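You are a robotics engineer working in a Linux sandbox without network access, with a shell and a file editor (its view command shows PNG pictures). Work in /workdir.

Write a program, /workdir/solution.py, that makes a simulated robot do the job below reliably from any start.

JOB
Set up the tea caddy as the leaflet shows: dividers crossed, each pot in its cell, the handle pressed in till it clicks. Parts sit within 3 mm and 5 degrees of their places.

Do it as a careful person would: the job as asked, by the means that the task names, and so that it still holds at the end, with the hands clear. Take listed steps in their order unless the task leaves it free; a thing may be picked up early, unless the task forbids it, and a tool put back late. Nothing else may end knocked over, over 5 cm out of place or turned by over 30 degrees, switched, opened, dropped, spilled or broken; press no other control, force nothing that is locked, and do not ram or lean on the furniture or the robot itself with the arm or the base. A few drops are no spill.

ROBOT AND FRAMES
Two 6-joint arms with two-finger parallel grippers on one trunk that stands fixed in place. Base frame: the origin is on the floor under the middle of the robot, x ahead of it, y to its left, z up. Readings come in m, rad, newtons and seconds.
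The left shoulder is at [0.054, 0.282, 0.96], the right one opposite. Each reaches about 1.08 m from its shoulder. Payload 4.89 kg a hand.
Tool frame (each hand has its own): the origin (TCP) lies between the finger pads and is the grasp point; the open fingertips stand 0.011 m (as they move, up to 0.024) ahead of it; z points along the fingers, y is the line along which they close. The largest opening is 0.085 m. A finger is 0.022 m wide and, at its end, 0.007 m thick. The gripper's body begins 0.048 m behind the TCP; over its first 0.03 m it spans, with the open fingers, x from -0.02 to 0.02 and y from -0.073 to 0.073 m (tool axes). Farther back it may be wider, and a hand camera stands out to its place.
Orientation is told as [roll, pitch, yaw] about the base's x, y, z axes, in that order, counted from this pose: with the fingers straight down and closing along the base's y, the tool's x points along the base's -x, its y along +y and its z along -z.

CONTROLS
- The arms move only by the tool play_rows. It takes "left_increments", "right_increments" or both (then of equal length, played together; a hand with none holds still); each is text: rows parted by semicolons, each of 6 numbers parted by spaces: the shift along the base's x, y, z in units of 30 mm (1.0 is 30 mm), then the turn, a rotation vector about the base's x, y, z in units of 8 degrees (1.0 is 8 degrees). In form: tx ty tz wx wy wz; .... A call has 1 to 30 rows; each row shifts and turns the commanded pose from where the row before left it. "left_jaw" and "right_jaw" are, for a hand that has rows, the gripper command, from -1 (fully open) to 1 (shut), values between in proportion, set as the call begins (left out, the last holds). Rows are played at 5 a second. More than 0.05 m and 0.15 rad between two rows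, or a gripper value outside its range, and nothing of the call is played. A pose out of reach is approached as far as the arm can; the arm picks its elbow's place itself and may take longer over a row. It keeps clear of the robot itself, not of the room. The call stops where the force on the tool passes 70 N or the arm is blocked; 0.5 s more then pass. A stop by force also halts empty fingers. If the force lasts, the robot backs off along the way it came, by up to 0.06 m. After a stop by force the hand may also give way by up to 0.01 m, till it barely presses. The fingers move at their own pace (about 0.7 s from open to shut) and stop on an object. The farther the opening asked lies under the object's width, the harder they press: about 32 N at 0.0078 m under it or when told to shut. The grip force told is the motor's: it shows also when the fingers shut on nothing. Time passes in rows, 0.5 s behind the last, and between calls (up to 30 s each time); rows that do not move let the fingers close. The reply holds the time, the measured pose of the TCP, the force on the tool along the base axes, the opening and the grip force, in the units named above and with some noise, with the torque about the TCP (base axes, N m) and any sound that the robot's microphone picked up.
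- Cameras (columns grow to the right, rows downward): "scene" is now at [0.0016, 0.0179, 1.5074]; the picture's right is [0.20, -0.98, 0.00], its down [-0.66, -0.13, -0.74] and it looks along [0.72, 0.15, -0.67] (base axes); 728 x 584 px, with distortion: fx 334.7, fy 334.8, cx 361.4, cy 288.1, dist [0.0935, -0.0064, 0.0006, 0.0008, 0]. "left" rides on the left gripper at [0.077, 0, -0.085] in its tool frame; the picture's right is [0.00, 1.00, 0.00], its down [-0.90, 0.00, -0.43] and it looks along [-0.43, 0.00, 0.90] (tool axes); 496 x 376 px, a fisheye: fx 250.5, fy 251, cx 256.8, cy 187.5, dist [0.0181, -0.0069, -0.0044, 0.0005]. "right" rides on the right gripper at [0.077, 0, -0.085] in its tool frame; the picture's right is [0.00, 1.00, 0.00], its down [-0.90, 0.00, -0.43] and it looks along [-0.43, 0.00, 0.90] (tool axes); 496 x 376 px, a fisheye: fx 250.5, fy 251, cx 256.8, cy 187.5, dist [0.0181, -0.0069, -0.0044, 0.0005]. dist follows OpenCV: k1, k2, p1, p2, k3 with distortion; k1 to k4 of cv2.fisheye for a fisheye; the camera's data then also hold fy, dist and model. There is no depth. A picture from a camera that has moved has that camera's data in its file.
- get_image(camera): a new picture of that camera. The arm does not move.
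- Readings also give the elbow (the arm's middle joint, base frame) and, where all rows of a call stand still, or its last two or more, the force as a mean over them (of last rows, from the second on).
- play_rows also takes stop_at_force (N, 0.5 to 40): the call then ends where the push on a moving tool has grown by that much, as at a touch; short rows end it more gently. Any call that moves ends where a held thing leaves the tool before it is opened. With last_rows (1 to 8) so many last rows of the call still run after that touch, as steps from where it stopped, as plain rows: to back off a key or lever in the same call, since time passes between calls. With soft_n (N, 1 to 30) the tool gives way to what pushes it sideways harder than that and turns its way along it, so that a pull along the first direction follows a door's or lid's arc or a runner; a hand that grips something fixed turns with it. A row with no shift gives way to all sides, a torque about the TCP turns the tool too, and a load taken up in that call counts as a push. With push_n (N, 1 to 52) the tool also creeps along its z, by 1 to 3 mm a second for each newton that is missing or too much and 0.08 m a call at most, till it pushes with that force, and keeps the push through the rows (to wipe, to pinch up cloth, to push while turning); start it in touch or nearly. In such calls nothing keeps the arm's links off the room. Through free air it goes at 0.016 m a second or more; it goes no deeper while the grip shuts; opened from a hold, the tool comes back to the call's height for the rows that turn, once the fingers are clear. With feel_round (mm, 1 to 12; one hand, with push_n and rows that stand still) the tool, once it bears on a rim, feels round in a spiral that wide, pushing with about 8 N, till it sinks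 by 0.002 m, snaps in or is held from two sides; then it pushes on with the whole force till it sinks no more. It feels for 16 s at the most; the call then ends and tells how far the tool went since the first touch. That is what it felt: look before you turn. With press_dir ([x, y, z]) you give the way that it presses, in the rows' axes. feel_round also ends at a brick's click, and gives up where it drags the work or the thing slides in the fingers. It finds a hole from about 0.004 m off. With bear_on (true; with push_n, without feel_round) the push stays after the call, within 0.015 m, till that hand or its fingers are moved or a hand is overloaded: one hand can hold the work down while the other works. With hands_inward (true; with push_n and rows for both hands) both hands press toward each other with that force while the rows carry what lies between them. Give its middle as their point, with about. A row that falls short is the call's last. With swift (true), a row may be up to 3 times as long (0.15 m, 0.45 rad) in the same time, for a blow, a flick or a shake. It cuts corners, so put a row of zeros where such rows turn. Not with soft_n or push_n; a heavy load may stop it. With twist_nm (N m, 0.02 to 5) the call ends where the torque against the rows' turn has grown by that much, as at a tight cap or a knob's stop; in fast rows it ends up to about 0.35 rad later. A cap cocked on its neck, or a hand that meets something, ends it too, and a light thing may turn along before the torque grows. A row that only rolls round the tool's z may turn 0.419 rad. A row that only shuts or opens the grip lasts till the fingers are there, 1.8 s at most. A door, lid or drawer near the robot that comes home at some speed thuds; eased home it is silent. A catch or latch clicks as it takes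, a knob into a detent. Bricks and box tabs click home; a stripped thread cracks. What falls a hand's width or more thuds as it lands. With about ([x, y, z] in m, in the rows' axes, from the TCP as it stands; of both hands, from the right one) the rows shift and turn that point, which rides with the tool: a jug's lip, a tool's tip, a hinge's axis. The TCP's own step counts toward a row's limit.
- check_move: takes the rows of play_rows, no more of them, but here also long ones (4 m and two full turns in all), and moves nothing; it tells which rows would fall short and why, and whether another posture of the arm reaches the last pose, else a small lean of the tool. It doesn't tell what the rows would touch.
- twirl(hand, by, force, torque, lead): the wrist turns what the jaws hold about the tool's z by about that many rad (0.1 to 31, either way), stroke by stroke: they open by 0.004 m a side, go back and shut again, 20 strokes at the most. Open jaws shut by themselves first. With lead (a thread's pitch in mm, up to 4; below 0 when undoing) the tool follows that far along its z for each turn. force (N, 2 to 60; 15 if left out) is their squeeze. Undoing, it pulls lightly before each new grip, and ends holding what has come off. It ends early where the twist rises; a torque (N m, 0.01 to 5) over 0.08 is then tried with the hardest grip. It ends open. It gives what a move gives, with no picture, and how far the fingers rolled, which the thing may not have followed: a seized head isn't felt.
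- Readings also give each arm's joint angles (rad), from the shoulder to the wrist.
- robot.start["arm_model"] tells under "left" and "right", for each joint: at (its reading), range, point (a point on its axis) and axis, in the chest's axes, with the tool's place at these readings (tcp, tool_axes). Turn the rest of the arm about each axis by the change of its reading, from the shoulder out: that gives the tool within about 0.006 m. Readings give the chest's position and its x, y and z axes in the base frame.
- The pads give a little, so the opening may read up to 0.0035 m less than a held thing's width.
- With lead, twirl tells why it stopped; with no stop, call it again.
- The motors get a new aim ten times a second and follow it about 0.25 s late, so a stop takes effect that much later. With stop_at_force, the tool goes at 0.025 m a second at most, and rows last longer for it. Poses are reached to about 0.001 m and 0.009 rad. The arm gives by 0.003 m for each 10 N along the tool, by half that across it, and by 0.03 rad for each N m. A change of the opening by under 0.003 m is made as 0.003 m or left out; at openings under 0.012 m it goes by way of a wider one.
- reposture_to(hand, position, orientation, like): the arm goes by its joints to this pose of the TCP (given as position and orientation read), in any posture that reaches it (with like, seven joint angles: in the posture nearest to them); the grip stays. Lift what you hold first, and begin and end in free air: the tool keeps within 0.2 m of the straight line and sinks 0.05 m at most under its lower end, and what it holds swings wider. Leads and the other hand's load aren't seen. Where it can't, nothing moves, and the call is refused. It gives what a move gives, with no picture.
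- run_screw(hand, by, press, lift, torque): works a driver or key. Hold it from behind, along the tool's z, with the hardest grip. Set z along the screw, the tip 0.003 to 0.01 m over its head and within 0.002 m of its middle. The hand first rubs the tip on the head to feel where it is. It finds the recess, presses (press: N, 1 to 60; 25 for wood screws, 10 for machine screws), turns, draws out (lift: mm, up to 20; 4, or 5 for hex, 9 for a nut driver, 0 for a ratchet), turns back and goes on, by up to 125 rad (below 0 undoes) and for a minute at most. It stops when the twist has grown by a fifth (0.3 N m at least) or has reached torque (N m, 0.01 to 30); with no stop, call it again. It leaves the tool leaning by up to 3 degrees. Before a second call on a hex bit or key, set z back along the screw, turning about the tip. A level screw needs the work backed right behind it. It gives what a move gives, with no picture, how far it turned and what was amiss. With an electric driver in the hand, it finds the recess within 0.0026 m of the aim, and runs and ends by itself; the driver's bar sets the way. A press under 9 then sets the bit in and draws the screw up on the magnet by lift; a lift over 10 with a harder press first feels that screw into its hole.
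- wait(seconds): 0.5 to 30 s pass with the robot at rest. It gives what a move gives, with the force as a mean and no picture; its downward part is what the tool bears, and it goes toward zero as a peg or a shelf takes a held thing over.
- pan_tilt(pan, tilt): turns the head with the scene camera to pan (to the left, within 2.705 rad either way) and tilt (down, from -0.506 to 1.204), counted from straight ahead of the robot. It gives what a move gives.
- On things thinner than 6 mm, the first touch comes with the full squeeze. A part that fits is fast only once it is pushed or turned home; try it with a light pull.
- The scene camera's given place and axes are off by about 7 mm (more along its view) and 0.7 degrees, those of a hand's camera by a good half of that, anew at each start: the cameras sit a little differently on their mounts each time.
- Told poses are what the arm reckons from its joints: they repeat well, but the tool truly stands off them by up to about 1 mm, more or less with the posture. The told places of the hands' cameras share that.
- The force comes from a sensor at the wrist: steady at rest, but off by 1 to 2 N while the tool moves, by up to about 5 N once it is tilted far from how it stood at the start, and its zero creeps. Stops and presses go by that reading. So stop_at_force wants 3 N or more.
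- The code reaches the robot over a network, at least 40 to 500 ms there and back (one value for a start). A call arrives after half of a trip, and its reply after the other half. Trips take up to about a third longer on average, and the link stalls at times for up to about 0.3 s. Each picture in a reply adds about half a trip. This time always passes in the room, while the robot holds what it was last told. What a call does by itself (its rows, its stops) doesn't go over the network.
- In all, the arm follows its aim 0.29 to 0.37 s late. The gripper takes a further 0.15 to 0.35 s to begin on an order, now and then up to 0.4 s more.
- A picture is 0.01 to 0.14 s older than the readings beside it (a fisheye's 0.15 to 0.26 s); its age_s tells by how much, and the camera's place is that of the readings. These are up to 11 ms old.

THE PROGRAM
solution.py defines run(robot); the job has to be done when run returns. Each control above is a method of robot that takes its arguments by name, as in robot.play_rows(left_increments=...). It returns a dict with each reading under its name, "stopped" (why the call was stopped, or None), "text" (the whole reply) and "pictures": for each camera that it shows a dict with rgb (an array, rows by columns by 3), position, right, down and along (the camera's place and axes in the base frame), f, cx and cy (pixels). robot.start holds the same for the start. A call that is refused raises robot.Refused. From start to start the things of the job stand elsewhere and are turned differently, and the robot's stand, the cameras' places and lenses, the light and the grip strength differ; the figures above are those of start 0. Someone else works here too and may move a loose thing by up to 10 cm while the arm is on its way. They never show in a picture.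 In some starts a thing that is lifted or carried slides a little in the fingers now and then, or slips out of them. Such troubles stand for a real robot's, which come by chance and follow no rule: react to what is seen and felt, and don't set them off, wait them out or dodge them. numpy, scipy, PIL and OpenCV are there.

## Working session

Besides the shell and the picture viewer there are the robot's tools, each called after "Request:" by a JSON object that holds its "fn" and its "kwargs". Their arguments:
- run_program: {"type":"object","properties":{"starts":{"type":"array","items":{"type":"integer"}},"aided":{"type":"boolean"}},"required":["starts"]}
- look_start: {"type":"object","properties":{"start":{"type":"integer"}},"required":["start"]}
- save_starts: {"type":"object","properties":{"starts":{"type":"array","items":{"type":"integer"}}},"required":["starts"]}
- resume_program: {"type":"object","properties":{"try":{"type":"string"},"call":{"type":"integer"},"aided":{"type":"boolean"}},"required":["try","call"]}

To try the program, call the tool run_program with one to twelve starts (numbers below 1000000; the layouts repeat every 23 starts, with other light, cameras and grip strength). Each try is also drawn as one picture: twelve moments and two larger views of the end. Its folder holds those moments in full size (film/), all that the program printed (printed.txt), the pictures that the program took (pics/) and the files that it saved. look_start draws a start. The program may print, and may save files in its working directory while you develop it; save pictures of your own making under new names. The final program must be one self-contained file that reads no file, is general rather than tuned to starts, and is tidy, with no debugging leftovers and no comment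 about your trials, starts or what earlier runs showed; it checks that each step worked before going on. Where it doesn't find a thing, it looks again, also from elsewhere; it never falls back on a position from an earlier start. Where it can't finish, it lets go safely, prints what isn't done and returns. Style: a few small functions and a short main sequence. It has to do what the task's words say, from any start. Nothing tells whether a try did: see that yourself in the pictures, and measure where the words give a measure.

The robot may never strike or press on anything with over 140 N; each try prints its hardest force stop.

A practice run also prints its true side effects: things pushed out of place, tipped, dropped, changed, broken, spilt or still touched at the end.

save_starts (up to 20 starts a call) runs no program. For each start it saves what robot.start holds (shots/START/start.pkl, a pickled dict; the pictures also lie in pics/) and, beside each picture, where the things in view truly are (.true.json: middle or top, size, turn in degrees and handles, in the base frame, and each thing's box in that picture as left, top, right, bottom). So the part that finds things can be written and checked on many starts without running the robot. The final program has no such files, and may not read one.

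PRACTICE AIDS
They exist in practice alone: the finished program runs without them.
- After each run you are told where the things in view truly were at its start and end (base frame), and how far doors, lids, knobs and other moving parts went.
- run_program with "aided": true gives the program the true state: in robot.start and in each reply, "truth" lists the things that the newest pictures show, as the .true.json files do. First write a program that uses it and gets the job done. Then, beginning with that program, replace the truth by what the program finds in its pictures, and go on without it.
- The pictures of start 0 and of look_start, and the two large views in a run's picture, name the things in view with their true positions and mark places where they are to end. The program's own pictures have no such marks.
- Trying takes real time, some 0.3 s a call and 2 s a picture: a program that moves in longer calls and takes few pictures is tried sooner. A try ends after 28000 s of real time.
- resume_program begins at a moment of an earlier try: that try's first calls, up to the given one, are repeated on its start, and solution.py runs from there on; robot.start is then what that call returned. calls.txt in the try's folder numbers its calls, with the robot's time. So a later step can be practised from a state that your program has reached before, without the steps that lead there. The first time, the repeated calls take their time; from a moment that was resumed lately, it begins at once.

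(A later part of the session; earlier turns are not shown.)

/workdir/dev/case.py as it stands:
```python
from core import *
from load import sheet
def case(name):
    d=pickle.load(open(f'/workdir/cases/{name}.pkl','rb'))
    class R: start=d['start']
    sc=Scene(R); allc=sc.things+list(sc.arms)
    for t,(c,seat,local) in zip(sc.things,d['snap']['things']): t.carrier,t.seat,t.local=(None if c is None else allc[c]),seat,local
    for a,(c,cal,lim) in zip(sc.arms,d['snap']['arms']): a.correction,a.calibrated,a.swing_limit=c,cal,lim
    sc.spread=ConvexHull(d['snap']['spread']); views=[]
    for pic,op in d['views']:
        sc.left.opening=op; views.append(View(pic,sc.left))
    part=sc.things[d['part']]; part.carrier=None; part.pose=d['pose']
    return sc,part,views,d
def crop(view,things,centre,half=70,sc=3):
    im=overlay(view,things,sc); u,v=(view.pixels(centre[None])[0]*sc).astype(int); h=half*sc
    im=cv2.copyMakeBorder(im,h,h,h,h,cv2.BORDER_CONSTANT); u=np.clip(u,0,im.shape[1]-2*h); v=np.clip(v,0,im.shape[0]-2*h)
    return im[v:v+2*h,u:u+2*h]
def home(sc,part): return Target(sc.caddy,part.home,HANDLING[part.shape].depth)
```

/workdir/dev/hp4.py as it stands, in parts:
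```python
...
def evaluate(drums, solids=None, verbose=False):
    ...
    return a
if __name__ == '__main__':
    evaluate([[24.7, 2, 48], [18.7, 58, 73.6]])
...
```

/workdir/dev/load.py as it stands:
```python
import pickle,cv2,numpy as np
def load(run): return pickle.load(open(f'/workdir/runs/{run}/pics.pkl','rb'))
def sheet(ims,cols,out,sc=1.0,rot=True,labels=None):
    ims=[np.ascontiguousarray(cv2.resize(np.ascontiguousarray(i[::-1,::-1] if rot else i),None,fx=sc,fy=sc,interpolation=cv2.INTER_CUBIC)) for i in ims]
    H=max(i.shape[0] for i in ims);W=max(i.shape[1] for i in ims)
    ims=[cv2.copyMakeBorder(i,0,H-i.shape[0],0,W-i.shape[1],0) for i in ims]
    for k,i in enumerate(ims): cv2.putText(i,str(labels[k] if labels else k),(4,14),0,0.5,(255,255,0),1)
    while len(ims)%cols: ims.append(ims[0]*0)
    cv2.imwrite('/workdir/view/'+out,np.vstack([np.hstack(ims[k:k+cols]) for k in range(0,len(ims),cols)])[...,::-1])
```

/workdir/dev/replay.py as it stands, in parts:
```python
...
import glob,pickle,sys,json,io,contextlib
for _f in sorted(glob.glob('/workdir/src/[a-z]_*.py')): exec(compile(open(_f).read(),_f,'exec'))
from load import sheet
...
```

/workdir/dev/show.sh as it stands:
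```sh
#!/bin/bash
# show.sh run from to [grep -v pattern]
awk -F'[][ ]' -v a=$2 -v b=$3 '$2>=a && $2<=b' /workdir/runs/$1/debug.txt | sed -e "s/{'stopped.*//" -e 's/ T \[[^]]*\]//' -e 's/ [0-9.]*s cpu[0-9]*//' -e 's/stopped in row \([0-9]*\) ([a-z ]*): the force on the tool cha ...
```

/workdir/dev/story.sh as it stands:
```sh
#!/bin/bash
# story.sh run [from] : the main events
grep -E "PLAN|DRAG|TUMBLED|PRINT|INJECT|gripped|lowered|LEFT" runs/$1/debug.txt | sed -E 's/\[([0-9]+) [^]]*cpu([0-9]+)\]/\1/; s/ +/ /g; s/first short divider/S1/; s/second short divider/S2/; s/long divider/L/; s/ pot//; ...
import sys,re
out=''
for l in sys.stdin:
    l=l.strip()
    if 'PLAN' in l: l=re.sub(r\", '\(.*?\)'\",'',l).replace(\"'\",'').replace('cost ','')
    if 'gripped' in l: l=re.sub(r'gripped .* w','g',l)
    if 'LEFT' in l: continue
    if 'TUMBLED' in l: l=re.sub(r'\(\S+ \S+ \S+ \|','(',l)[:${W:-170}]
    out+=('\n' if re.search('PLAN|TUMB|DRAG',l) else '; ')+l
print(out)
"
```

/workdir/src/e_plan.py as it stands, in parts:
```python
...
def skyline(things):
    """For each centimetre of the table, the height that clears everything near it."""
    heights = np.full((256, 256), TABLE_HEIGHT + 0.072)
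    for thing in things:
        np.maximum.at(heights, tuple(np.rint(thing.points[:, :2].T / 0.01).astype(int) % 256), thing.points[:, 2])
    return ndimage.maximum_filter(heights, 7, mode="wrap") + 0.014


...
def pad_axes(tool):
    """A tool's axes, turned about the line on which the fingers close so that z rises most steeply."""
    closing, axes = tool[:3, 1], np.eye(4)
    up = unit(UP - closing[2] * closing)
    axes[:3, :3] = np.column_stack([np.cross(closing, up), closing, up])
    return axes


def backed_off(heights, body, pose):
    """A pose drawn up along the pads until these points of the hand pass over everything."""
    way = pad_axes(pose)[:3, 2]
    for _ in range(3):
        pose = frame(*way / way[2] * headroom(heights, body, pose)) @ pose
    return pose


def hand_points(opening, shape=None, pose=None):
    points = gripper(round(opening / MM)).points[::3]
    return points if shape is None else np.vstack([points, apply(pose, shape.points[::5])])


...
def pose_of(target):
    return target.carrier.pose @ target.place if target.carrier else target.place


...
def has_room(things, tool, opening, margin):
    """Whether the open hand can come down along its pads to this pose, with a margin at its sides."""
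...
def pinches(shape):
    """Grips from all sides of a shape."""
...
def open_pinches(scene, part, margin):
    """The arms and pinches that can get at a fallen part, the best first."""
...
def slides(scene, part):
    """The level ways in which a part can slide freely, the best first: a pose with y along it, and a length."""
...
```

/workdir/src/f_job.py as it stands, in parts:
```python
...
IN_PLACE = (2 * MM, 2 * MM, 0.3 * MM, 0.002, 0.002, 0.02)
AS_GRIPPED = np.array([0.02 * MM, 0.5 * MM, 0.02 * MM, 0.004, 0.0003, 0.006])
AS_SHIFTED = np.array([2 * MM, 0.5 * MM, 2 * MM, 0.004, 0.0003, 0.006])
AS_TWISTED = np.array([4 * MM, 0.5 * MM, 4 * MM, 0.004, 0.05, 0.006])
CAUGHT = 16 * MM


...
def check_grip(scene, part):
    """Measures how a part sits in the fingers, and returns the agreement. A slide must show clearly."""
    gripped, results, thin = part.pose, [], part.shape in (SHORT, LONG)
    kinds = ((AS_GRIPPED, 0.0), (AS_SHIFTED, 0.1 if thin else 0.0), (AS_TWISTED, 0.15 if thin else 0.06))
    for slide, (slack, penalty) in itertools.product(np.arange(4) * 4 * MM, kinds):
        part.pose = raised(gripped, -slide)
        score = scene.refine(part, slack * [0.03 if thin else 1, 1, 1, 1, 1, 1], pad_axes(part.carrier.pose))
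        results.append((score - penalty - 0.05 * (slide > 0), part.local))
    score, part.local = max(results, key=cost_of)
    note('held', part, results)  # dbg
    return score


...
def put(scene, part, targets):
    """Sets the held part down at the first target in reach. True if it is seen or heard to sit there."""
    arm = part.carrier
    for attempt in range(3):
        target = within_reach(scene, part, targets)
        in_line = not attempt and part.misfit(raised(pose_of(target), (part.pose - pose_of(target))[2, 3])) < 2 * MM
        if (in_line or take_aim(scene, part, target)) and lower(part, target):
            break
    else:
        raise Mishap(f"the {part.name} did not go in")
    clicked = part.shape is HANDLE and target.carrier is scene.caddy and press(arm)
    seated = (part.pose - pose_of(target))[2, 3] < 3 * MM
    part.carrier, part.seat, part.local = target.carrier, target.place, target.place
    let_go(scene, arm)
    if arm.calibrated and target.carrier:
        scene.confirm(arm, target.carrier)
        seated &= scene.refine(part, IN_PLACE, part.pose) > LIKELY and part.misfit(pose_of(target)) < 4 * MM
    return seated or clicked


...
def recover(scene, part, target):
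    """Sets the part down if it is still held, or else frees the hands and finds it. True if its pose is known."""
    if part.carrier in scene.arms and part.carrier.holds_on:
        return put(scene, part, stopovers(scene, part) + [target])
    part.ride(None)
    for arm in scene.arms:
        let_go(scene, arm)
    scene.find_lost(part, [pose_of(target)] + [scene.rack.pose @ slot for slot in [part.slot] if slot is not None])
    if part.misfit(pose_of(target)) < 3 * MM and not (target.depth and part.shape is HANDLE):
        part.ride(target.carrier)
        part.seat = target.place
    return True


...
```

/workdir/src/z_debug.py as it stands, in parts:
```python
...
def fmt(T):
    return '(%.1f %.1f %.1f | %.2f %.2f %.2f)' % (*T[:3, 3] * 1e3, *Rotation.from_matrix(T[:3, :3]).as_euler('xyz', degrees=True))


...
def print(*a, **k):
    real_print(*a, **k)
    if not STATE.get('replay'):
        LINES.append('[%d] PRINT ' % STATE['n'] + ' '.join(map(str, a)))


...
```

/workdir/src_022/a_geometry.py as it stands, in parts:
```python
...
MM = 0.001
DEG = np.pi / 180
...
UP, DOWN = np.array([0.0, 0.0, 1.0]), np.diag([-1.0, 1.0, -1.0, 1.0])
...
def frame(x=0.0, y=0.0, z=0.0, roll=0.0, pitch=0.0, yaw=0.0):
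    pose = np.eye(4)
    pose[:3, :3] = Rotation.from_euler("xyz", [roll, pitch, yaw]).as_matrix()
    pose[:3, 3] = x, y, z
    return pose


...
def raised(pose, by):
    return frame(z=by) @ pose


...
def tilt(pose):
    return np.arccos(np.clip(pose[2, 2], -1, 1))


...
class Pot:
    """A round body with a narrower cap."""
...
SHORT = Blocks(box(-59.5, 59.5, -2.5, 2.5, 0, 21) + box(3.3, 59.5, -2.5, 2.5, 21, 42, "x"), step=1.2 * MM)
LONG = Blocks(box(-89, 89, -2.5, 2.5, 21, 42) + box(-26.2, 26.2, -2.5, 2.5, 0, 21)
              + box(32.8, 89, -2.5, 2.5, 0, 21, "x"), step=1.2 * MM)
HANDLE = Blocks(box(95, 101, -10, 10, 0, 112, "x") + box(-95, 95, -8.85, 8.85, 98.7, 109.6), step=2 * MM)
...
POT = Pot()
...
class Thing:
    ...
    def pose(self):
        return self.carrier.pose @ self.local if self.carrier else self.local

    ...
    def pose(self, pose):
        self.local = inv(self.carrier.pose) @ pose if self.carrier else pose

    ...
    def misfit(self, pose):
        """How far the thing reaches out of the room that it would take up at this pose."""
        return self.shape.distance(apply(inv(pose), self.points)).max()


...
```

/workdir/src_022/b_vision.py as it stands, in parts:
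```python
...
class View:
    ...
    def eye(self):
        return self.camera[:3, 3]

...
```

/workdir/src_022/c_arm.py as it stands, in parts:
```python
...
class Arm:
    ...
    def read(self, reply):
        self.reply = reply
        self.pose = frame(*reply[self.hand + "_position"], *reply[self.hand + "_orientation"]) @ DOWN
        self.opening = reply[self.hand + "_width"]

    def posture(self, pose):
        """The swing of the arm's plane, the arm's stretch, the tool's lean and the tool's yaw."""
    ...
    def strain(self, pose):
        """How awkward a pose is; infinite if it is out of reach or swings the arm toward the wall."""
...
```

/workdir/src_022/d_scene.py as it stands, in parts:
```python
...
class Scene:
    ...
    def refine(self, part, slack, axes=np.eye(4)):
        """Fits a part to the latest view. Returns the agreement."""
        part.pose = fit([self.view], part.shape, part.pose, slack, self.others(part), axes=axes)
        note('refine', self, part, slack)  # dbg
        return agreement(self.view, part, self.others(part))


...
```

```bash
cd /workdir/dev; cat > hp5.py <<'EOF'
from hp4 import *
lean = np.array([np.degrees(tilt(c[4].pose @ DOWN)) for c in C]); names = np.array([c[3].name.split()[0] for c in C])
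def report(a):
    for n in sorted(set(names)): print('   ', n, a[names == n, :4].mean(0).round(2), a[names == n, :4].std(0).round(2), a[names == n, 5:].min(0).round(2))
    for lo, hi in ((0, 5), (5, 25), (25, 50)):
        m = (lean >= lo) & (lean < hi); print('    lean', lo, m.sum(), np.nanmean(a[m, :4], 0).round(2), np.nanstd(a[m, :4], 0).round(2))
    mix = (a[:, 0] + a[:, 1]) / 2; print('    mix', mix.mean().round(2), mix.std().round(2), abs(mix).max().round(1))
if __name__ == '__main__':
    report(evaluate([[24.8, 2, 47.2], [18.6, 57.2, 73.2]], [[24.3, 2, 46.8], [21.0, 46, 52], [18.2, 52, 72.8]]))
    real = Pot.outline
    def sil(self, eye, stride=1):
        p, t = real(self, eye, stride)
        ring = abs(t[:, 2]) < 0.5
        side = ((eye - p)[:, :2] * p[:, :2]).sum(1) > 0
        top = (abs(p[:, 2, None] - self.DRUMS[:, 2]) < 1e-6).any(1)
        end = np.where(top, 1, -1) * (eye[2] - p[:, 2]) > 0
        keep = ~ring | (side != end) & (abs(p[:, 2] - self.DRUMS[1, 1]) > 1e-6)
        return p[keep], t[keep]
    Pot.outline = sil
    report(evaluate([[24.7, 2, 48], [18.7, 58, 73.6]], [[24.3, 2, 47.6], [21.0, 47, 52], [18.3, 52, 73.2]]))
    report(evaluate([[24.7, 2, 47.5], [18.6, 57.2, 73.2]], [[24.3, 2, 47.1], [21.0, 46, 52], [18.2, 52, 72.8]]))
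EOF
time python hp5.py
```

```text
[[24.8, 2, 47.2], [18.6, 57.2, 73.2]] 
  pick, held, heldz, placed x y, agreements: mean [-0.4  -0.49  0.41 -0.51  0.03  0.58  0.58  0.59] std [0.8  0.82 0.54 0.65 0.35 0.05 0.04 0.05] max [2.1 2.3 2.3 2.6 0.8] min [0.46 0.47 0.43]
    cardamom [-0.11 -0.34  0.3  -0.56] [0.85 0.77 0.29 0.48] [0.54 0.52 0.53]
    coffee [-0.23  0.1  -0.03  0.16] [0.63 0.6  0.34 0.74] [0.46 0.47 0.43]
    ginger [-0.49 -0.78  0.89 -0.42] [0.64 0.33 0.41 0.45] [0.58 0.56 0.55]
    milk [-0.89 -0.75  0.28 -0.41] [0.45 0.52 0.38 0.19] [0.56 0.56 0.52]
    sugar [-0.22 -0.98  0.91 -1.12] [1.01 0.94 0.63 0.59] [0.46 0.51 0.6 ]
    tea [-0.48 -0.2   0.13 -0.69] [0.82 0.99 0.23 0.54] [0.56 0.55 0.58]
    lean 0 24 [-0.55 -0.74  0.56 -0.58] [0.77 0.67 0.57 0.36]
    lean 5 15 [-0.54 -0.46  0.15 -0.57] [0.61 0.73 0.5  0.45]
    lean 25 9 [ 0.21  0.12  0.46 -0.21] [0.85 0.98 0.34 1.21]
    mix -0.45 0.76 2.2
[[24.7, 2, 48], [18.7, 58, 73.6]] 
  pick, held, heldz, placed x y, agreements: mean [-0.75 -0.25  0.14 -0.95  0.07  0.67  0.7   0.68] std [0.76 0.91 1.01 0.43 0.33 0.06 0.06 0.06] max [2.5 2.7 2.9 1.9 0.8] min [0.52 0.51 0.48]
    cardamom [-0.32 -0.11 -0.06 -0.89] [0.83 0.84 0.76 0.46] [0.59 0.66 0.58]
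    coffee [-0.79  0.43 -0.7  -0.78] [0.52 0.56 0.43 0.43] [0.53 0.51 0.48]
    ginger [-0.79 -0.62  0.69 -0.84] [0.72 0.24 0.98 0.19] [0.7  0.65 0.6 ]
    milk [-1.2  -0.6   0.29 -0.87] [0.36 0.64 1.17 0.23] [0.65 0.69 0.63]
    sugar [-0.55 -0.61  0.75 -1.13] [1.05 1.06 0.91 0.51] [0.52 0.56 0.68]
    tea [-0.85  0.   -0.12 -1.18] [0.56 1.18 0.81 0.46] [0.64 0.63 0.64]
    lean 0 24 [-0.73 -0.65  0.5  -0.95] [0.79 0.73 1.11 0.35]
    lean 5 15 [-0.93 -0.02 -0.35 -0.99] [0.57 0.67 0.85 0.34]
    lean 25 9 [-0.5   0.41  0.   -0.87] [0.87 1.12 0.4  0.67]
    mix -0.5 0.73 2.4
[[24.7, 2, 47.5], [18.6, 57.2, 73.2]] 
  pick, held, heldz, placed x y, agreements: mean [-0.33 -0.47  0.57 -0.49  0.06  0.69  0.71  0.65] std [0.75 0.84 0.83 0.47 0.35 0.05 0.05 0.06] max [2.1 2.4 3.3 1.6 0.7] min [0.56 0.52 0.5 ]
    cardamom [ 0.04 -0.29  0.54 -0.5 ] [0.85 0.81 0.67 0.39] [0.61 0.68 0.58]
    coffee [-0.29  0.11 -0.1  -0.2 ] [0.39 0.51 0.36 0.53] [0.6  0.52 0.5 ]
    ginger [-0.43 -0.81  0.97 -0.32] [0.64 0.25 0.7  0.14] [0.69 0.67 0.56]
    milk [-0.75 -0.77  0.57 -0.47] [0.43 0.57 1.05 0.19] [0.71 0.68 0.56]
    sugar [-0.17 -0.82  1.23 -0.69] [1.02 1.03 0.84 0.62] [0.56 0.59 0.65]
    tea [-0.37 -0.23  0.2  -0.74] [0.7  1.07 0.25 0.48] [0.65 0.65 0.6 ]
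    lean 0 24 [-0.41 -0.78  0.8  -0.54] [0.78 0.71 0.9  0.35]
    lean 5 15 [-0.48 -0.27  0.23 -0.49] [0.58 0.61 0.78 0.38]
    lean 25 9 [ 0.13  0.05  0.5  -0.34] [0.74 1.1  0.39 0.76]
    mix -0.4 0.73 2.2
real	1m14.430s
user	1m11.480s
sys	0m1.692s
```

```bash
cd /workdir/dev; cat > hp6.py <<'EOF'
from hp5 import *
import hp4
def make(fx, p1, p2):
    def check_grip(scene, part):
        gripped, results = part.pose, []
        kinds = ((AS_GRIPPED, 0.0), (AS_SHIFTED, p1), (AS_TWISTED, p2))
        for slide, (slack, penalty) in itertools.product(np.arange(4) * 4 * MM, kinds):
            part.pose = raised(gripped, -slide)
            score = scene.refine(part, slack * [fx, 1, 1, 1, 1, 1], pad_axes(part.carrier.pose))
            results.append((score - penalty - 0.05 * (slide > 0), part.local))
        score, part.local = max(results, key=cost_of)
        return score
    return check_grip
def slid(cg):
    out = []
    for k, (s, h, sc, part, arm, off, ax, e, _, _) in enumerate(C):
        part.local = h['before']; true = frame(*ax @ [e[0], 0, 0]) @ part.pose
        part.pose = frame(*ax @ [0.6 * MM, 0, (3 + k % 9) * MM]) @ part.pose
        cg(sc, part); d = (part.pose - true)[:3, 3] @ ax * 1e3
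        part.pose = true @ frame(z=0.066) ; piv = np.eye(4); piv[:3, :3] = ax; piv[:3, 3] = part.pose[:3, 3]
        part.pose = piv @ frame(pitch=(k % 2 * 2 - 1) * 6 * DEG) @ inv(piv) @ true
        cg(sc, part); d2 = (part.pose - true)[:3, 3] @ ax * 1e3
        out.append((d[0], d[2], d2[0], d2[2], np.degrees(tilt(part.pose))))
    out = np.array(out); print('    slid x z, twisted x z tilt', out.mean(0).round(2), out.std(0).round(2), abs(out).max(0).round(1))
for fx, p1, p2 in ((1, 0, 0.06), (0.03, 0, 0.06), (0.03, 0.06, 0.1)):
    print('==', fx, p1, p2)
    hp4.check_grip = cg = make(fx, p1, p2)
    evaluate([[24.8, 2, 47.0], [18.55, 57, 73.1]], [[24.3, 2, 46.6], [21.0, 46, 52], [18.15, 52, 72.7]])
    slid(cg)
EOF
time python hp6.py
```

```text
== 1 0 0.06
[[24.8, 2, 47.0], [18.55, 57, 73.1]] 
  pick, held, heldz, placed x y, agreements: mean [-0.23 -0.5   0.54 -0.39  0.02  0.58  0.59  0.58] std [0.81 0.79 0.53 0.66 0.37 0.05 0.04 0.06] max [1.9 2.3 2.5 2.6 0.9] min [0.45 0.48 0.42]
    slid x z, twisted x z tilt [-0.65  0.88  0.84  0.9   2.27] [0.91 1.26 2.71 0.74 2.49] [3.7 7.1 6.6 3.8 8.1]
== 0.03 0 0.06
[[24.8, 2, 47.0], [18.55, 57, 73.1]] 
  pick, held, heldz, placed x y, agreements: mean [-0.23 -0.23  0.23 -0.39  0.02  0.58  0.57  0.58] std [0.81 0.8  0.33 0.66 0.37 0.05 0.05 0.06] max [1.9 1.9 1.1 2.6 0.9] min [0.45 0.45 0.42]
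    slid x z, twisted x z tilt [-0.46  0.46  1.41  0.62  3.71] [0.77 0.63 5.13 1.57 2.43] [2.  3.5 6.9 3.8 6.4]
== 0.03 0.06 0.1
[[24.8, 2, 47.0], [18.55, 57, 73.1]] 
  pick, held, heldz, placed x y, agreements: mean [-0.23 -0.23  0.11 -0.39  0.02  0.58  0.55  0.58] std [0.81 0.81 0.25 0.66 0.37 0.05 0.05 0.06] max [1.9 1.9 1.1 2.6 0.9] min [0.45 0.44 0.42]
    slid x z, twisted x z tilt [-0.45  0.37  1.51  0.04  3.56] [0.77 0.72 5.   3.35 2.4 ] [ 2.   3.   6.9 11.6  6.4]
real	3m12.083s
user	3m7.413s
sys	0m1.730s
```

```bash
cd /workdir; python - <<'EOF'
import re
p='src/f_job.py'; s=open(p).read()
old=s[s.index('AS_GRIPPED ='):s.index('CAUGHT =')]
s=s.replace(old,'')
s=s.replace('''CAUGHT = 16 * MM
''','''CAUGHT, TOLERANCE = 16 * MM, 2.4 * MM

# How a part may sit between the pads: as gripped, slid or twisted. For each, how far it may be
# off level (mm), in height (mm) and in turn (rad), and how much more clearly that must show.
SLIDES = {
    SHORT: ((0.01, 0.02, 0.0003, 0.0), (0.06, 2, 0.0003, 0.1), (0.12, 4, 0.05, 0.15)),
    LONG: ((0.01, 0.02, 0.0003, 0.0), (0.06, 2, 0.0003, 0.1), (0.12, 4, 0.05, 0.15)),
    HANDLE: ((0.02, 0.02, 0.0003, 0.0), (2, 2, 0.0003, 0.0), (4, 4, 0.05, 0.06)),
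    POT: ((0.02, 0.02, 0.0003, 0.0), (0.06, 2, 0.0003, 0.0), (4, 4, 0.05, 0.09)),
}
''')
old=s[s.index('    gripped, results, thin ='):s.index('        results.append((score - penalty')]
s=s.replace(old,'''    gripped, results = part.pose, []
    for slide, (level, height, turn, penalty) in itertools.product(np.arange(4) * 4 * MM, SLIDES[part.shape]):
        part.pose = raised(gripped, -slide)
        slack = (level * MM, 0.5 * MM, height * MM, 0.004, turn, 0.006)
        score = scene.refine(part, slack, pad_axes(part.carrier.pose))
''')
s=s.replace('part.misfit(pose_of(target)) < 4 * MM','part.misfit(pose_of(target)) < TOLERANCE')
s=s.replace('part.misfit(pose_of(target)) < 3 * MM','part.misfit(pose_of(target)) < TOLERANCE')
open(p,'w').write(s)
p='src/a_geometry.py'; s=open(p).read()
s=s.replace('[[24.7, 2, 48], [18.7, 58, 73.6]]','[[24.8, 2, 47], [18.55, 57, 73.1]]').replace('[[24.3, 2, 47.6], [21.0, 47, 52], [18.3, 52, 73.2]]','[[24.3, 2, 46.6], [21.0, 46, 52], [18.15, 52, 72.7]]')
open(p,'w').write(s)
EOF
cd dev; cat > hp7.py <<'EOF'
exec(open('hp6.py').read().split('for fx, p1')[0])
evaluate(Pot.DRUMS / MM); slid(check_grip)
EOF
python hp7.py; cd ..; grep -h "refine" runs/023*/debug.txt | grep -v pot | awk '{print $5,$6,$7,$8,$(NF-6),$(NF-5),$(NF-4),$(NF-2),$(NF-1),$NF}' | grep -v " 8.0 " | head -70
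```

```text
[[24.8   2.   47.  ]
 [18.55 57.   73.1 ]] 
  pick, held, heldz, placed x y, agreements: mean [-0.23 -0.28  0.31 -0.39  0.02  0.58  0.57  0.58] std [0.81 0.73 0.38 0.66 0.37 0.05 0.05 0.06] max [1.9 1.9 1.5 2.6 0.9] min [0.45 0.45 0.42]
    slid x z, twisted x z tilt [-0.56  0.69  0.98  0.74  2.13] [0.77 0.85 3.04 0.74 2.36] [2.2 4.6 6.9 2.3 7.2]
first short divider 0.74 (-29.3 0.9 10.1 0.00 -0.00 -90.58)
second short divider 0.70 (29.6 0.5 10.1 -0.01 -0.02 -90.08)
handle 0.80 (862.9 295.5 (0.4 -61.0 7.7 -0.00 -0.14 -0.13)
long divider 0.77 (783.8 (-1.1 0.6 10.1 -0.00 0.00 -0.04)
handle 0.72 (785.0 134.5 (0.4 0.0 17.7 -0.00 -0.10 -0.04)
first short divider 0.69 (-29.4 -0.4 10.1 -0.05 -0.02 -90.00)
second short divider 0.84 (801.2 278.3 741.4 -88.86 0.32 158.44)
second short divider 0.69 (0.2 -24.2 8.2 0.15 -0.00 -0.35)
second short divider 0.65 (798.0 352.1 748.1 -0.10 0.33 -6.93)
second short divider 0.65 (29.3 -0.7 10.1 0.00 -0.02 -89.60)
handle 0.79 (794.2 315.1 (0.4 -60.9 7.8 0.01 -0.13 0.02)
long divider 0.69 (829.8 (0.3 -0.1 10.1 0.00 -0.02 0.35)
handle 0.73 (829.7 139.6 (0.2 -0.1 18.0 0.00 -0.12 0.12)
first short divider 0.79 (-29.8 0.2 10.0 0.01 -0.02 90.08)
second short divider 0.77 (29.8 0.3 9.9 0.01 -0.01 89.91)
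handle 0.84 (754.2 330.3 (-0.9 -61.0 7.7 -0.00 -0.08 0.02)
long divider 0.79 (760.6 (0.7 0.5 10.0 -0.00 0.00 -0.01)
handle 0.76 (760.0 148.2 (0.2 -0.0 17.8 -0.00 -0.03 -0.03)
first short divider 0.82 (-30.1 0.3 10.0 0.01 -0.02 90.07)
second short divider 0.76 (29.1 0.1 9.8 0.01 0.03 90.08)
handle 0.83 (790.6 261.8 (0.6 -61.2 7.9 -0.07 -0.07 -0.01)
long divider 0.80 (821.3 (-0.8 0.1 9.8 0.00 0.01 0.05)
handle 0.79 (820.8 96.0 (0.5 -0.0 18.1 -0.02 -0.08 0.11)
first short divider 0.74 (-29.0 -0.5 10.1 0.00 -0.02 -90.18)
second short divider 0.81 (29.3 -0.5 10.0 0.00 -0.02 -90.38)
handle 0.82 (787.2 324.4 (0.8 -60.9 7.7 -0.01 -0.13 0.05)
long divider 0.75 (844.5 (0.4 0.3 10.1 -0.00 -0.01 0.26)
handle 0.76 (844.7 146.9 (0.2 0.0 18.0 -0.00 -0.11 -0.02)
first short divider 0.91 (834.0 229.4 741.5 88.13 0.32 4.78)
first short divider 0.77 (707.4 55.1 773.3 82.26 -21.60 -159.42)
first short divider 0.74 (2.7 -58.8 8.2 0.07 -0.01 -179.72)
first short divider 0.81 (816.4 257.6 748.0 -0.46 0.17 10.23)
first short divider 0.79 (-29.0 -0.6 10.0 -0.02 -0.02 -90.07)
second short divider 0.76 (29.6 -1.1 10.2 -0.01 -0.02 -89.77)
handle 0.86 (813.4 254.7 (0.1 -60.9 7.8 -0.01 -0.08 0.04)
long divider 0.75 (744.3 (1.0 -0.1 10.1 -0.00 -0.01 -0.03)
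handle 0.77 (743.3 94.2 (0.3 -0.1 17.8 -0.00 -0.13 0.09)
first short divider 0.72 (-29.3 1.0 9.9 -0.00 0.02 -89.80)
second short divider 0.74 (29.8 0.8 10.1 -0.00 0.00 -90.01)
handle 0.85 (825.1 268.3 (0.4 -61.0 7.9 0.00 -0.12 -0.01)
long divider 0.76 (765.0 (0.4 0.5 10.0 -0.00 0.01 0.15)
handle 0.75 (765.2 97.1 (0.3 -0.1 17.8 -0.00 -0.10 0.04)
first short divider 0.81 (-29.7 -1.0 10.0 0.01 0.01 89.74)
handle 0.84 (786.3 279.8 (0.1 -61.1 7.5 -0.01 -0.02 -0.04)
long divider 0.83 (753.2 (753.2 376.8 748.7 -44.21 -0.21 177.01)
long divider 0.79 (830.8 (-0.1 -0.2 10.1 0.00 0.02 -0.05)
handle 0.67 (792.1 326.9 (792.1 326.9 767.9 99.46 0.21 -0.47)
handle 0.81 (785.1 281.2 (0.3 -61.0 7.4 -0.01 -0.13 0.01)
handle 0.78 (785.6 281.1 (785.6 281.1 749.0 0.14 0.31 175.72)
handle 0.74 (830.8 138.0 (-0.0 -0.1 17.4 0.01 -0.01 -0.15)
```

```bash
cd /workdir; dev/show.sh 023_start30 71 112 | cut -c1-230 | grep -v "go r\|held"; cd dev; cat v2.py | head -30; cat t6.py | head -40
```

```text
[71]   go l (791.1 355.3 790.3 | -6.03 0.07 -3.81) err [ 0.9 -0.5 -0.5] [0. 1. 1.] F [-0.3, -0.4, 0.8] w 4.9 31.5   
[71] gripped long divider w 4.9
[72] PRINT Trying again: the long divider slipped out.
[73]   go l (797.6 333.4 905.7 | -5.39 0.11 -2.23) err [0.1 0.3 0.2] [0. 0. 0.] F [-0.1, -0.1, 0.2] w 10.1 0.0   
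[74]   go l (797.8 337.3 945.4 | -5.39 0.11 -2.23) err [ 0.2  0.3 -0.6] [-0.  0. -0.] F [-0.2, 0.0, 0.0] w 10.1 0.0   
[77]   go l (803.9 391.0 940.0 | 0.00 0.00 -96.85) err [ 0.  -0.3  0. ] [-2.  0.  1.] F [-0.3, -0.5, 0.1] w 85.1 0.1   
[79]   go l (703.6 342.7 926.5 | -0.00 -10.00 -6.85) err [-0.6 -0.2 -1. ] [ 2.  3. -4.] F [-0.1, 0.0, 0.6] w 85.1 0.0   
[81]   go l (789.5 271.9 940.0 | 0.00 0.00 83.15) err [-0.1  1.3 -0.1] [4. 4. 5.] F [-0.6, 0.2, -0.1] w 85.1 0.0   
[83]   go l (738.0 353.6 932.2 | -13.12 -21.47 25.65) err [-0.5 -0.5  0.7] [-2. -1. -2.] F [-0.6, 0.4, 1.4] w 85.1 0.0   
[84] TUMBLED long divider 0.61 (791.6 374.8 749.1 | -44.76 -0.25 176.22) middle [790.7 360.1 764. ] views 4 truth []
[84] DRAG long divider (901.5 352.7 787.8 | 0.00 0.00 -3.78) [-51.   3.  -0.]
[85]   go l (901.5 352.7 850.2 | 0.00 0.00 -3.78) err [ 0.2 -0.3 -0.3] [-2.  0.  2.] F [-0.4, 0.2, 0.7] w 6.6 0.1   
[86]   go l (901.6 352.5 788.0 | -0.07 -0.00 -3.71) err [ 0.3 -0.4 -0.3] [-1. -2.  1.] F [-0.4, 0.0, 1.0] w 6.6 0.0 {'stop_at_force': 4}  
[87]   go l (850.8 355.9 788.0 | -0.07 -0.00 -3.71) err [-0.1  0.6 -0.4] [-1. -2.  1.] F [0.2, -0.2, 0.4] w 6.6 0.0 {'stop_at_force': 6}  
[88]   go l (860.7 355.2 793.0 | -0.07 -0.00 -3.71) err [-0.   0.1 -0.7] [-1. -2.  1.] F [-0.7, -0.8, 0.2] w 6.6 0.1   
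[89]   go l (860.7 355.3 792.5 | -0.10 -0.07 -3.68) err [-0.1  0.  -0.2] [-0. -1.  0.] F [-0.7, -0.5, 0.3] w 16.8 0.1   
[90]   go l (860.6 355.4 857.3 | -0.11 -0.10 -3.67) err [-0.  -0.2 -0.1] [-0. -0.  0.] F [-0.4, -0.4, 0.3] w 16.8 0.0   
[93]   go l (860.6 355.3 884.4 | -0.11 -0.11 -3.67) err [ 0.4 -0.2  0.2] [-0. -0.  0.] F [-0.4, 0.0, 0.4] w 16.8 0.1   
[94]   go l (746.8 400.2 940.0 | 0.00 0.00 -96.66) err [-0.8  1.3  0.4] [ 3.  2. -1.] F [0.3, -0.3, 0.3] w 85.1 0.0   
[96]   go l (646.6 351.5 926.5 | -0.00 -10.00 -6.66) err [ 0.3  0.9 -0. ] [ 2. -1. -2.] F [0.0, 0.8, 0.4] w 85.1 0.0   
[98]   go l (732.9 281.0 940.0 | 0.00 0.00 83.34) err [-0.8 -0.5  0. ] [ 2. -0.  2.] F [-0.4, 0.1, 0.3] w 85.1 0.0   
[100]   go l (681.0 322.6 932.2 | -13.12 -21.47 25.84) err [-0.   0.5  1.1] [ 6.  6. -1.] F [0.1, 0.2, 2.0] w 85.1 0.0   
[101] TUMBLED long divider 0.58 (752.5 377.3 748.7 | -44.33 -0.22 176.10) middle [751.5 362.6 763.8] views 4 truth []
[101] PLAN long divider ('left cost 0.23 w 5', '(89.1 0.0 46.5 | -0.00 -30.00 180.00)') ('right cost 0.15 w 5', '(-64.5 0.0 22.1 | 0.00 -60.00 0.00)') ('left cost 0.00 w 5', '(4.2 -0.0 43.8 | 0.00 -10
[102]   go l (653.1 234.3 902.0 | 48.35 -20.76 -25.84) err [ 0.1 -0.6  1.1] [-2.  2. -2.] F [-1.6, 1.5, 2.2] w 18.9 0.0   
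[103]   refine long divider 0.83 (753.2 376.8 748.7 | -44.21 -0.21 177.01) local (753.2 376.8 748.7 | -44.21 -0.21 177.01)
[104]   go l (656.2 232.9 902.0 | 48.23 -20.81 -24.89) err [ 0.1 -0.7 -0.2] [-3. -1.  0.] F [-1.7, 0.6, 1.9] w 18.9 0.1   
[105]   go l (656.2 232.9 902.0 | 48.23 -20.81 -24.89) err [0.  0.7 0. ] [-1. -1.  0.] F [-1.8, 1.1, 2.1] w 18.9 0.0   
[106]   go l (660.8 316.4 816.5 | 48.20 -20.88 -24.87) err [1.1 1.2 1.2] [-1. -0.  0.] F [-1.9, 0.7, 1.8] w 18.9 0.0 {'stop_at_force': 5}  
[107]   go l (662.7 349.5 782.4 | 48.20 -20.88 -24.87) err [1.7 1.6 1.8] [-1. -0.  0.] F [-1.7, 0.9, 2.4] w 18.9 0.1 {'stop_at_force': 5}  
[108]   go l (662.7 349.5 782.4 | 48.20 -20.88 -24.87) err [1.7 1.4 1.7] [-1.  2. -2.] F [-1.8, 0.0, 2.5] w 4.9 31.5   
[108] gripped long divider w 4.9
[109]   go l (720.0 95.7 872.9 | -0.00 -45.00 -90.00) err [0.1 0.9 0.4] [2. 0. 7.] F [0.9, 0.4, 1.6] w 4.9 31.1   
[110]   go l (720.0 95.7 872.9 | -0.00 -45.00 -90.00) err [0.  0.9 0.4] [3. 0. 7.] F [0.9, 0.3, 1.5] w 4.9 31.6   
from case import *
from PIL import Image
ims=[]
for n in sys.argv[1:]:
    sc,part,views,d=case(n)
    ims.append(np.vstack([crop(v,[part] if i else [],part.middle,half=75,sc=2) for i,v in enumerate(views[1:3])]))
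Image.fromarray(np.hstack(ims)).save('/workdir/view/cases.png')
from case import *
from PIL import Image
def top(sc,part,extra):
    im=np.full((420,420,3),255,np.uint8); c=part.middle[:2]
    def px(p): return np.c_[210-(p[:,1]-c[1])*1000,210-(p[:,0]-c[0])*1000].astype(int)
    cv2.polylines(im,[px(sc.spread.points[sc.spread.vertices])],True,(200,200,255))
    for t in sc.things:
        if t.pose[2,3]>0:
            for q in px(apply(t.pose,t.shape.points)): cv2.circle(im,tuple(q),0,(255,0,0) if t is part else (90,90,90))
    for pts,col in extra:
        for q in px(pts): cv2.circle(im,tuple(q),1,col,-1)
    return im
ims=[]
for n in sys.argv[1:]:
    sc,part,views,d=case(n); t0=time.time(); t=home(sc,part); stops=stopovers(sc,part)
    steps=plan(sc,part,stops+[t] if tilt(part.pose)>15*DEG else [t]+stops)
    low=lambda tool,op: (lambda p:p[p[:,2]<tool[2,3]+0.015])(apply(tool,gripper(round(op/MM)).points))
    if steps:
        o=' '.join('%s w%.0f c%.2f'%(a.hand,g.width*1e3,g.cost) for a,g in steps); g=steps[0][1]
        extra=[(low(part.pose@g.rock@g.tool,g.opening),(0,160,0))]
    else:
        try:
            tool,shift=plan_push(sc,part); o='DRAG %s lean %.0f'%(np.round(shift*1e3),180-np.degrees(tilt(tool))); extra=[(low(tool,NARROW),(0,160,0)),(part.points+shift,(255,160,0))]
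        except Stuck as e: o='STUCK'; extra=[]
    print(n,part.name,'tilt %.0f z %.0f plaus %.2f'%(np.degrees(tilt(part.pose)),part.middle[2]*1e3-740,plausibility(part,sc.others(part))),o,'%.1fs'%(time.time()-t0),flush=True)
    im=top(sc,part,extra); cv2.putText(im,n[4:],(3,14),0,0.5,(0,0,0)); ims.append(im)
while len(ims)%4: ims.append(ims[0]*0)
Image.fromarray(np.vstack([np.hstack(ims[i:i+4]) for i in range(0,len(ims),4)])).save('/workdir/view/cases.png')
```

```bash
cd /workdir/dev; sed -i "s#glob.glob('/workdir/src/\[a-z\]_\*.py')#glob.glob('/workdir/'+__import__('os').environ.get('SRC','src')+'/[a-z]_*.py')#" replay.py; head -4 replay.py; cat dump.py case.py; W=200 ./story.sh 022_start9 2>/dev/null | tail -8 || true; cd ..; W=200 dev/story.sh 022_start9 | tail -8
```

```text
"""from replay import *; scene=replay('006_start3', upto=N)"""
import glob,pickle,sys,json,io,contextlib
for _f in sorted(glob.glob('/workdir/'+__import__('os').environ.get('SRC','src')+'/[a-z]_*.py')): exec(compile(open(_f).read(),_f,'exec'))
from load import sheet
"""Replays a run and keeps the scene at each search for a lost part."""
from replay import *
import os
os.makedirs('/workdir/cases',exist_ok=True)
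def snap(scene):
    idx={id(t):i for i,t in enumerate(scene.things+list(scene.arms))}
    return dict(things=[(idx.get(id(t.carrier)),t.seat,t.local.copy()) for t in scene.things],
      arms=[(a.correction.copy(),a.calibrated,a.swing_limit) for a in scene.arms], spread=scene.spread.points)
for name in sys.argv[1:]:
    def hook(kind,*a):
        if kind=='tumbled':
            views,part,score,pose,centre=a; sc=STATE['scene']; n=STATE['n']
            start={k:v for k,v in LOG['start'].items()}
            pickle.dump(dict(start=start,snap=snap(sc),part=sc.things.index(part),pose=pose,score=score,centre=centre,
               views=[(v.picture,v.opening) for v in views],truth={k:v[2] for k,v in STATE['truth'].items()}),open(f'/workdir/cases/{name}_{n:04d}.pkl','wb'))
    name,_,upto=name.partition(':')
    replay(name,int(upto or 10**9),hook=hook); print(name,STATE['n'],flush=True)
from core import *
from load import sheet
def case(name):
    d=pickle.load(open(f'/workdir/cases/{name}.pkl','rb'))
    class R: start=d['start']
    sc=Scene(R); allc=sc.things+list(sc.arms)
    for t,(c,seat,local) in zip(sc.things,d['snap']['things']): t.carrier,t.seat,t.local=(None if c is None else allc[c]),seat,local
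    for a,(c,cal,lim) in zip(sc.arms,d['snap']['arms']): a.correction,a.calibrated,a.swing_limit=c,cal,lim
    sc.spread=ConvexHull(d['snap']['spread']); views=[]
    for pic,op in d['views']:
        sc.left.opening=op; views.append(View(pic,sc.left))
    part=sc.things[d['part']]; part.carrier=None; part.pose=d['pose']
    return sc,part,views,d
def crop(view,things,centre,half=70,sc=3):
    im=overlay(view,things,sc); u,v=(view.pixels(centre[None])[0]*sc).astype(int); h=half*sc
    im=cv2.copyMakeBorder(im,h,h,h,h,cv2.BORDER_CONSTANT); u=np.clip(u,0,im.shape[1]-2*h); v=np.clip(v,0,im.shape[0]-2*h)
    return im[v:v+2*h,u:u+2*h]
def home(sc,part): return Target(sc.caddy,part.home,HANDLING[part.shape].depth)


9 PLAN S1 (left 0.26 w 5); 15 g 4.8; 22 low 0.1
25 PLAN S2 (left 0.53 w 5); 31 g 4.8; 38 low -0.4
41 PLAN handle (left 0.25 w 18); 47 g 18.0; 51 low -1.4
54 PLAN L (left 0.82 w 5); 60 g 4.8; 67 low 0.0
70 PLAN cardamom (left 0.35 w 37); 76 g 37.6; 81 low 1.5
84 PLAN sugar (right 1.88 w 37); 99 g 38.0; 100 INJECTED DROP sugar row 7 of 17; [102] PRINT the sugar slipped out.
115 TUMBLED sugar 0.52 ( 85.37 -38.89 54.46) middle [1043.2 -46. 764.6] truth [(([1043., -46., 765.]), 53.0, 90)]; [115] PRINT Stopped, as no way was found to move the sugar. Not in place: sugar pot, tea pot, milk powder pot, coffee pot, ginger pot, handle.
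```

```bash
cd /workdir/dev; SRC=src_022 python dump.py 022_start9 2>&1 | grep -v Warn | tail -2; SRC=src_022 python dump.py 023_start30 023_start28 2>&1 | grep -v Warn | tail -2; ls ../cases | grep "022_start9\|023_start.*pkl"; python t6.py 022_start9_0115 023_start30_0101 023_start28_0028 023_start28_0045; cat > t9.py <<'EOF'
from case import *
sc,part,views,d=case(sys.argv[1])
print(fmt(part.pose), [(t.name, np.round(t.middle*1e3)) for t in sc.things])
heights=skyline(sc.things)
for arm in sc.arms:
    opts=[(g.cost+arm.strain(part.pose@g.tool),g) for g in pinches(part.shape)]
    ok=[o for o in opts if o[0]<np.inf]
    print(arm.hand,len(opts),'in reach',len(ok), 'min stretch %.3f'%min(arm.posture(part.pose@g.tool)[1] for c,g in opts if tilt(part.pose@g.tool)>128*DEG))
    print(' over ok',sum(arm.strain(raised(backed_off(heights,hand_points(g.opening),part.pose@g.tool),0.02))<np.inf for c,g in ok),'room',sum(has_room(sc.things,part.pose@g.tool,g.opening,2*MM) for c,g in ok))
print(len(list(open_pinches(sc,part,2*MM))), len(slides(sc,part)))
EOF
python t9.py 022_start9_0115
```

```text
022_start9 117
023_start30 319
023_start28 325
022_start9_0115.pkl
023_start28_0028.pkl
023_start28_0045.pkl
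023_start28_0061.pkl
023_start28_0101.pkl
023_start28_0147.pkl
023_start30_0052.pkl
023_start30_0084.pkl
023_start30_0101.pkl
023_start30_0152.pkl
023_start30_0254.pkl
023_start30_0299.pkl
022_start9_0115 sugar pot tilt 86 z 25 plaus 1.00 STUCK 13.3s
023_start30_0101 long divider tilt 44 z 24 plaus 1.00 left w5 c0.23 right w5 c0.15 left w5 c0.00 2.5s
023_start28_0028 first short divider tilt 88 z 2 plaus 1.00 DRAG [50. -9.  0.] lean 40 4.1s
023_start28_0045 first short divider tilt 88 z 2 plaus 1.00 DRAG [-29. -11.   0.] lean 0 1.9sTraceback (most recent call last):
  File "/workdir/dev/t9.py", line 3, in <module>
    print(fmt(part.pose), [(t.name, np.round(t.middle*1e3)) for t in sc.things])
          ^^^
NameError: name 'fmt' is not defined. Did you mean: 'fit'?
```

View /workdir/view/cases.png

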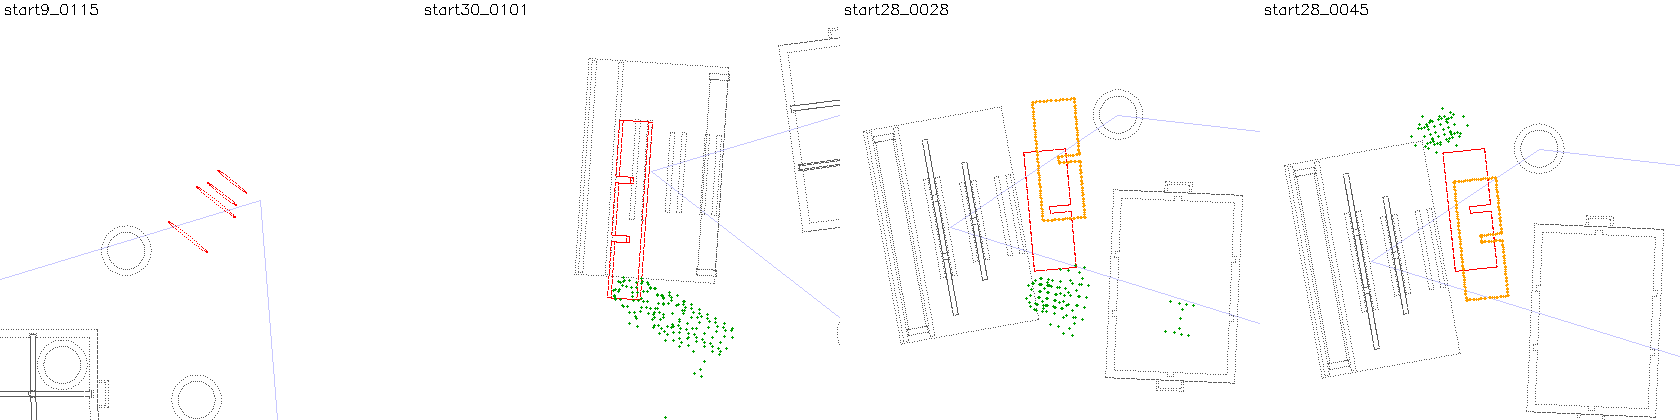

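```bash
cd /workdir/dev; sed -i 's/print(fmt(part.pose), /print(/' t9.py; python t9.py 022_start9_0115; ./show.sh 022_start9 84 102 2>/dev/null | cut -c1-200 | head -5; cd ..; dev/show.sh 022_start9 92 102 | cut -c1-200; grep -rh "out of reach" runs/*/debug.txt | wc -l
```

```text
[('caddy', array([859., 160., 766.])), ('rack', array([914., 354., 750.])), ('first short divider', array([859., 189., 771.])), ('second short divider', array([859., 131., 771.])), ('long divider', array([859., 161., 771.])), ('cardamom pot', array([888., 102., 787.])), ('sugar pot', array([1043.,  -46.,  765.])), ('tea pot', array([1002.,   38.,  777.])), ('milk powder pot', array([769., -45., 777.])), ('coffee pot', array([853., -33., 777.])), ('ginger pot', array([697.,  97., 777.])), ('handle', array([911., 294., 804.]))]
left 1840 in reach 4 min stretch 0.794
 over ok 4 room 0
right 1840 in reach 18 min stretch 0.779
 over ok 18 room 0
0 95
[84]   match caddy r0.02 0.78 (859.4 159.7 740.4 | -0.00 -0.00 -89.75) d [0.1 0.1 0.4]
[84]   refine cardamom pot 0.63 (889.0 101.3 750.3 | -0.01 -0.00 15.25) local (58.5 29.4 10.3 | -0.01 -0.00 105.00)
[84] PLAN sugar pot ('right cost 1.88 w 37', '(-14.2 -3.8 82.5 | 0.00 -40.00 15.00)')
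[85]   go l (402.7 269.0 1085.1 | 0.00 0.00 -2.93) err [-0.3  0.   0.3] [-5. -5.  2.] F [1.4, -0.3, -0.9] w 47.2 0.0   
[86]   go r (829.1 197.9 877.3 | 20.74 14.28 -87.13) err [ 0.6  1.3 -1. ] [-1. -1.  4.] F [-0.5, 0.7, -1.5] w 85.2 0.0   
[92]   go r (855.7 153.3 875.1 | 2.65 -24.87 29.66) err [-0.1 -0.3 -0.1] [ 2. -1.  1.] F [-0.5, 1.3, -1.2] w 85.2 0.1   
[93] calibrated right (5.3 -3.2 -10.8 | -0.02 -0.67 1.21) caddy (854.5 164.0 740.0 | -0.00 -0.00 -91.41) [0.36 0.32 0.44 0.41] along -0.02
[93] calibrated right (-0.2 -1.2 1.1 | -0.05 0.33 -0.10) caddy (858.8 160.1 740.0 | -0.00 -0.00 -89.82) [0.76 0.7  0.75 0.71] along -0.01
[93] calibrated right (-0.1 -1.3 1.1 | -0.08 0.32 -0.08) caddy (858.8 160.1 740.0 | -0.00 -0.00 -89.84) [0.75 0.7  0.75 0.71] along 0.0
[93] calibrated right (-0.1 -1.3 1.1 | -0.07 0.32 -0.08) caddy (858.8 160.1 740.0 | -0.00 -0.00 -89.84) [0.75 0.7  0.75 0.71] along 0.01
[93] calibrated right (4.2 -2.4 15.1 | -0.46 -0.15 -0.96) caddy (858.2 161.6 740.0 | -0.00 0.00 -88.79) [0.32 0.32 0.23 0.21] along 0.02
[94]   go r (1039.2 -101.6 846.0 | -0.00 -40.00 21.67) err [ 0.2  0.2 -0.1] [-4.  2.  1.] F [-0.5, 2.2, -2.4] w 58.4 0.1   
[95]   match sugar pot r0.02 0.43 (1053.0 -96.6 739.9 | 0.00 -0.00 9.05) d [ 0.1 -0.4 -0.1]
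[95]   match sugar pot r0.13 0.43 (1053.0 -96.6 739.9 | 0.00 -0.00 9.05) d [ 0.1 -0.4 -0.1]
[95]   match sugar pot r0.02 0.43 (1053.0 -96.6 739.9 | 0.00 -0.00 9.05) d [ 0.1 -0.4 -0.1]
[96]   go r (1039.6 -102.6 846.0 | -0.00 -40.00 24.05) err [0.2 0.1 0.6] [ 3.  3. -7.] F [-0.4, 2.2, -1.7] w 58.4 0.0   
[97]   go r (1039.6 -102.6 846.0 | -0.00 -40.00 24.05) err [ 0.1 -0.  -0.3] [-2. -8.  2.] F [-0.3, 2.1, -2.4] w 58.0 0.0   
[98]   go r (1039.7 -102.6 822.4 | -0.26 -40.22 24.28) err [-0.3 -0.1  0.4] [-1. -3.  1.] F [-0.1, 1.7, -2.2] w 58.0 0.0 {'stop_at_force': 5}  
[99]   go r (1039.7 -102.6 822.4 | -0.26 -40.22 24.28) err [-0.3 -0.1  0.5] [-2. -3. -1.] F [-0.2, 1.9, -1.8] w 38.0 35.8   
[99] gripped sugar pot w 38.0
[100] INJECTED DROP sugar pot row 7 of 17
[101]     TRUTH LEFT sugar pot [1043.  -46.  765.] 53.0 tilt 90
[102]   go r (880.9 147.2 918.8 | 0.00 -40.00 60.16) err [ 106.3 -166.2   -8.5] [ -22.   18. -418.] F [-0.7, 1.7, -1.9] w 0.0 23.7  injected 
[102] PRINT Trying again: the sugar pot slipped out.
0
```

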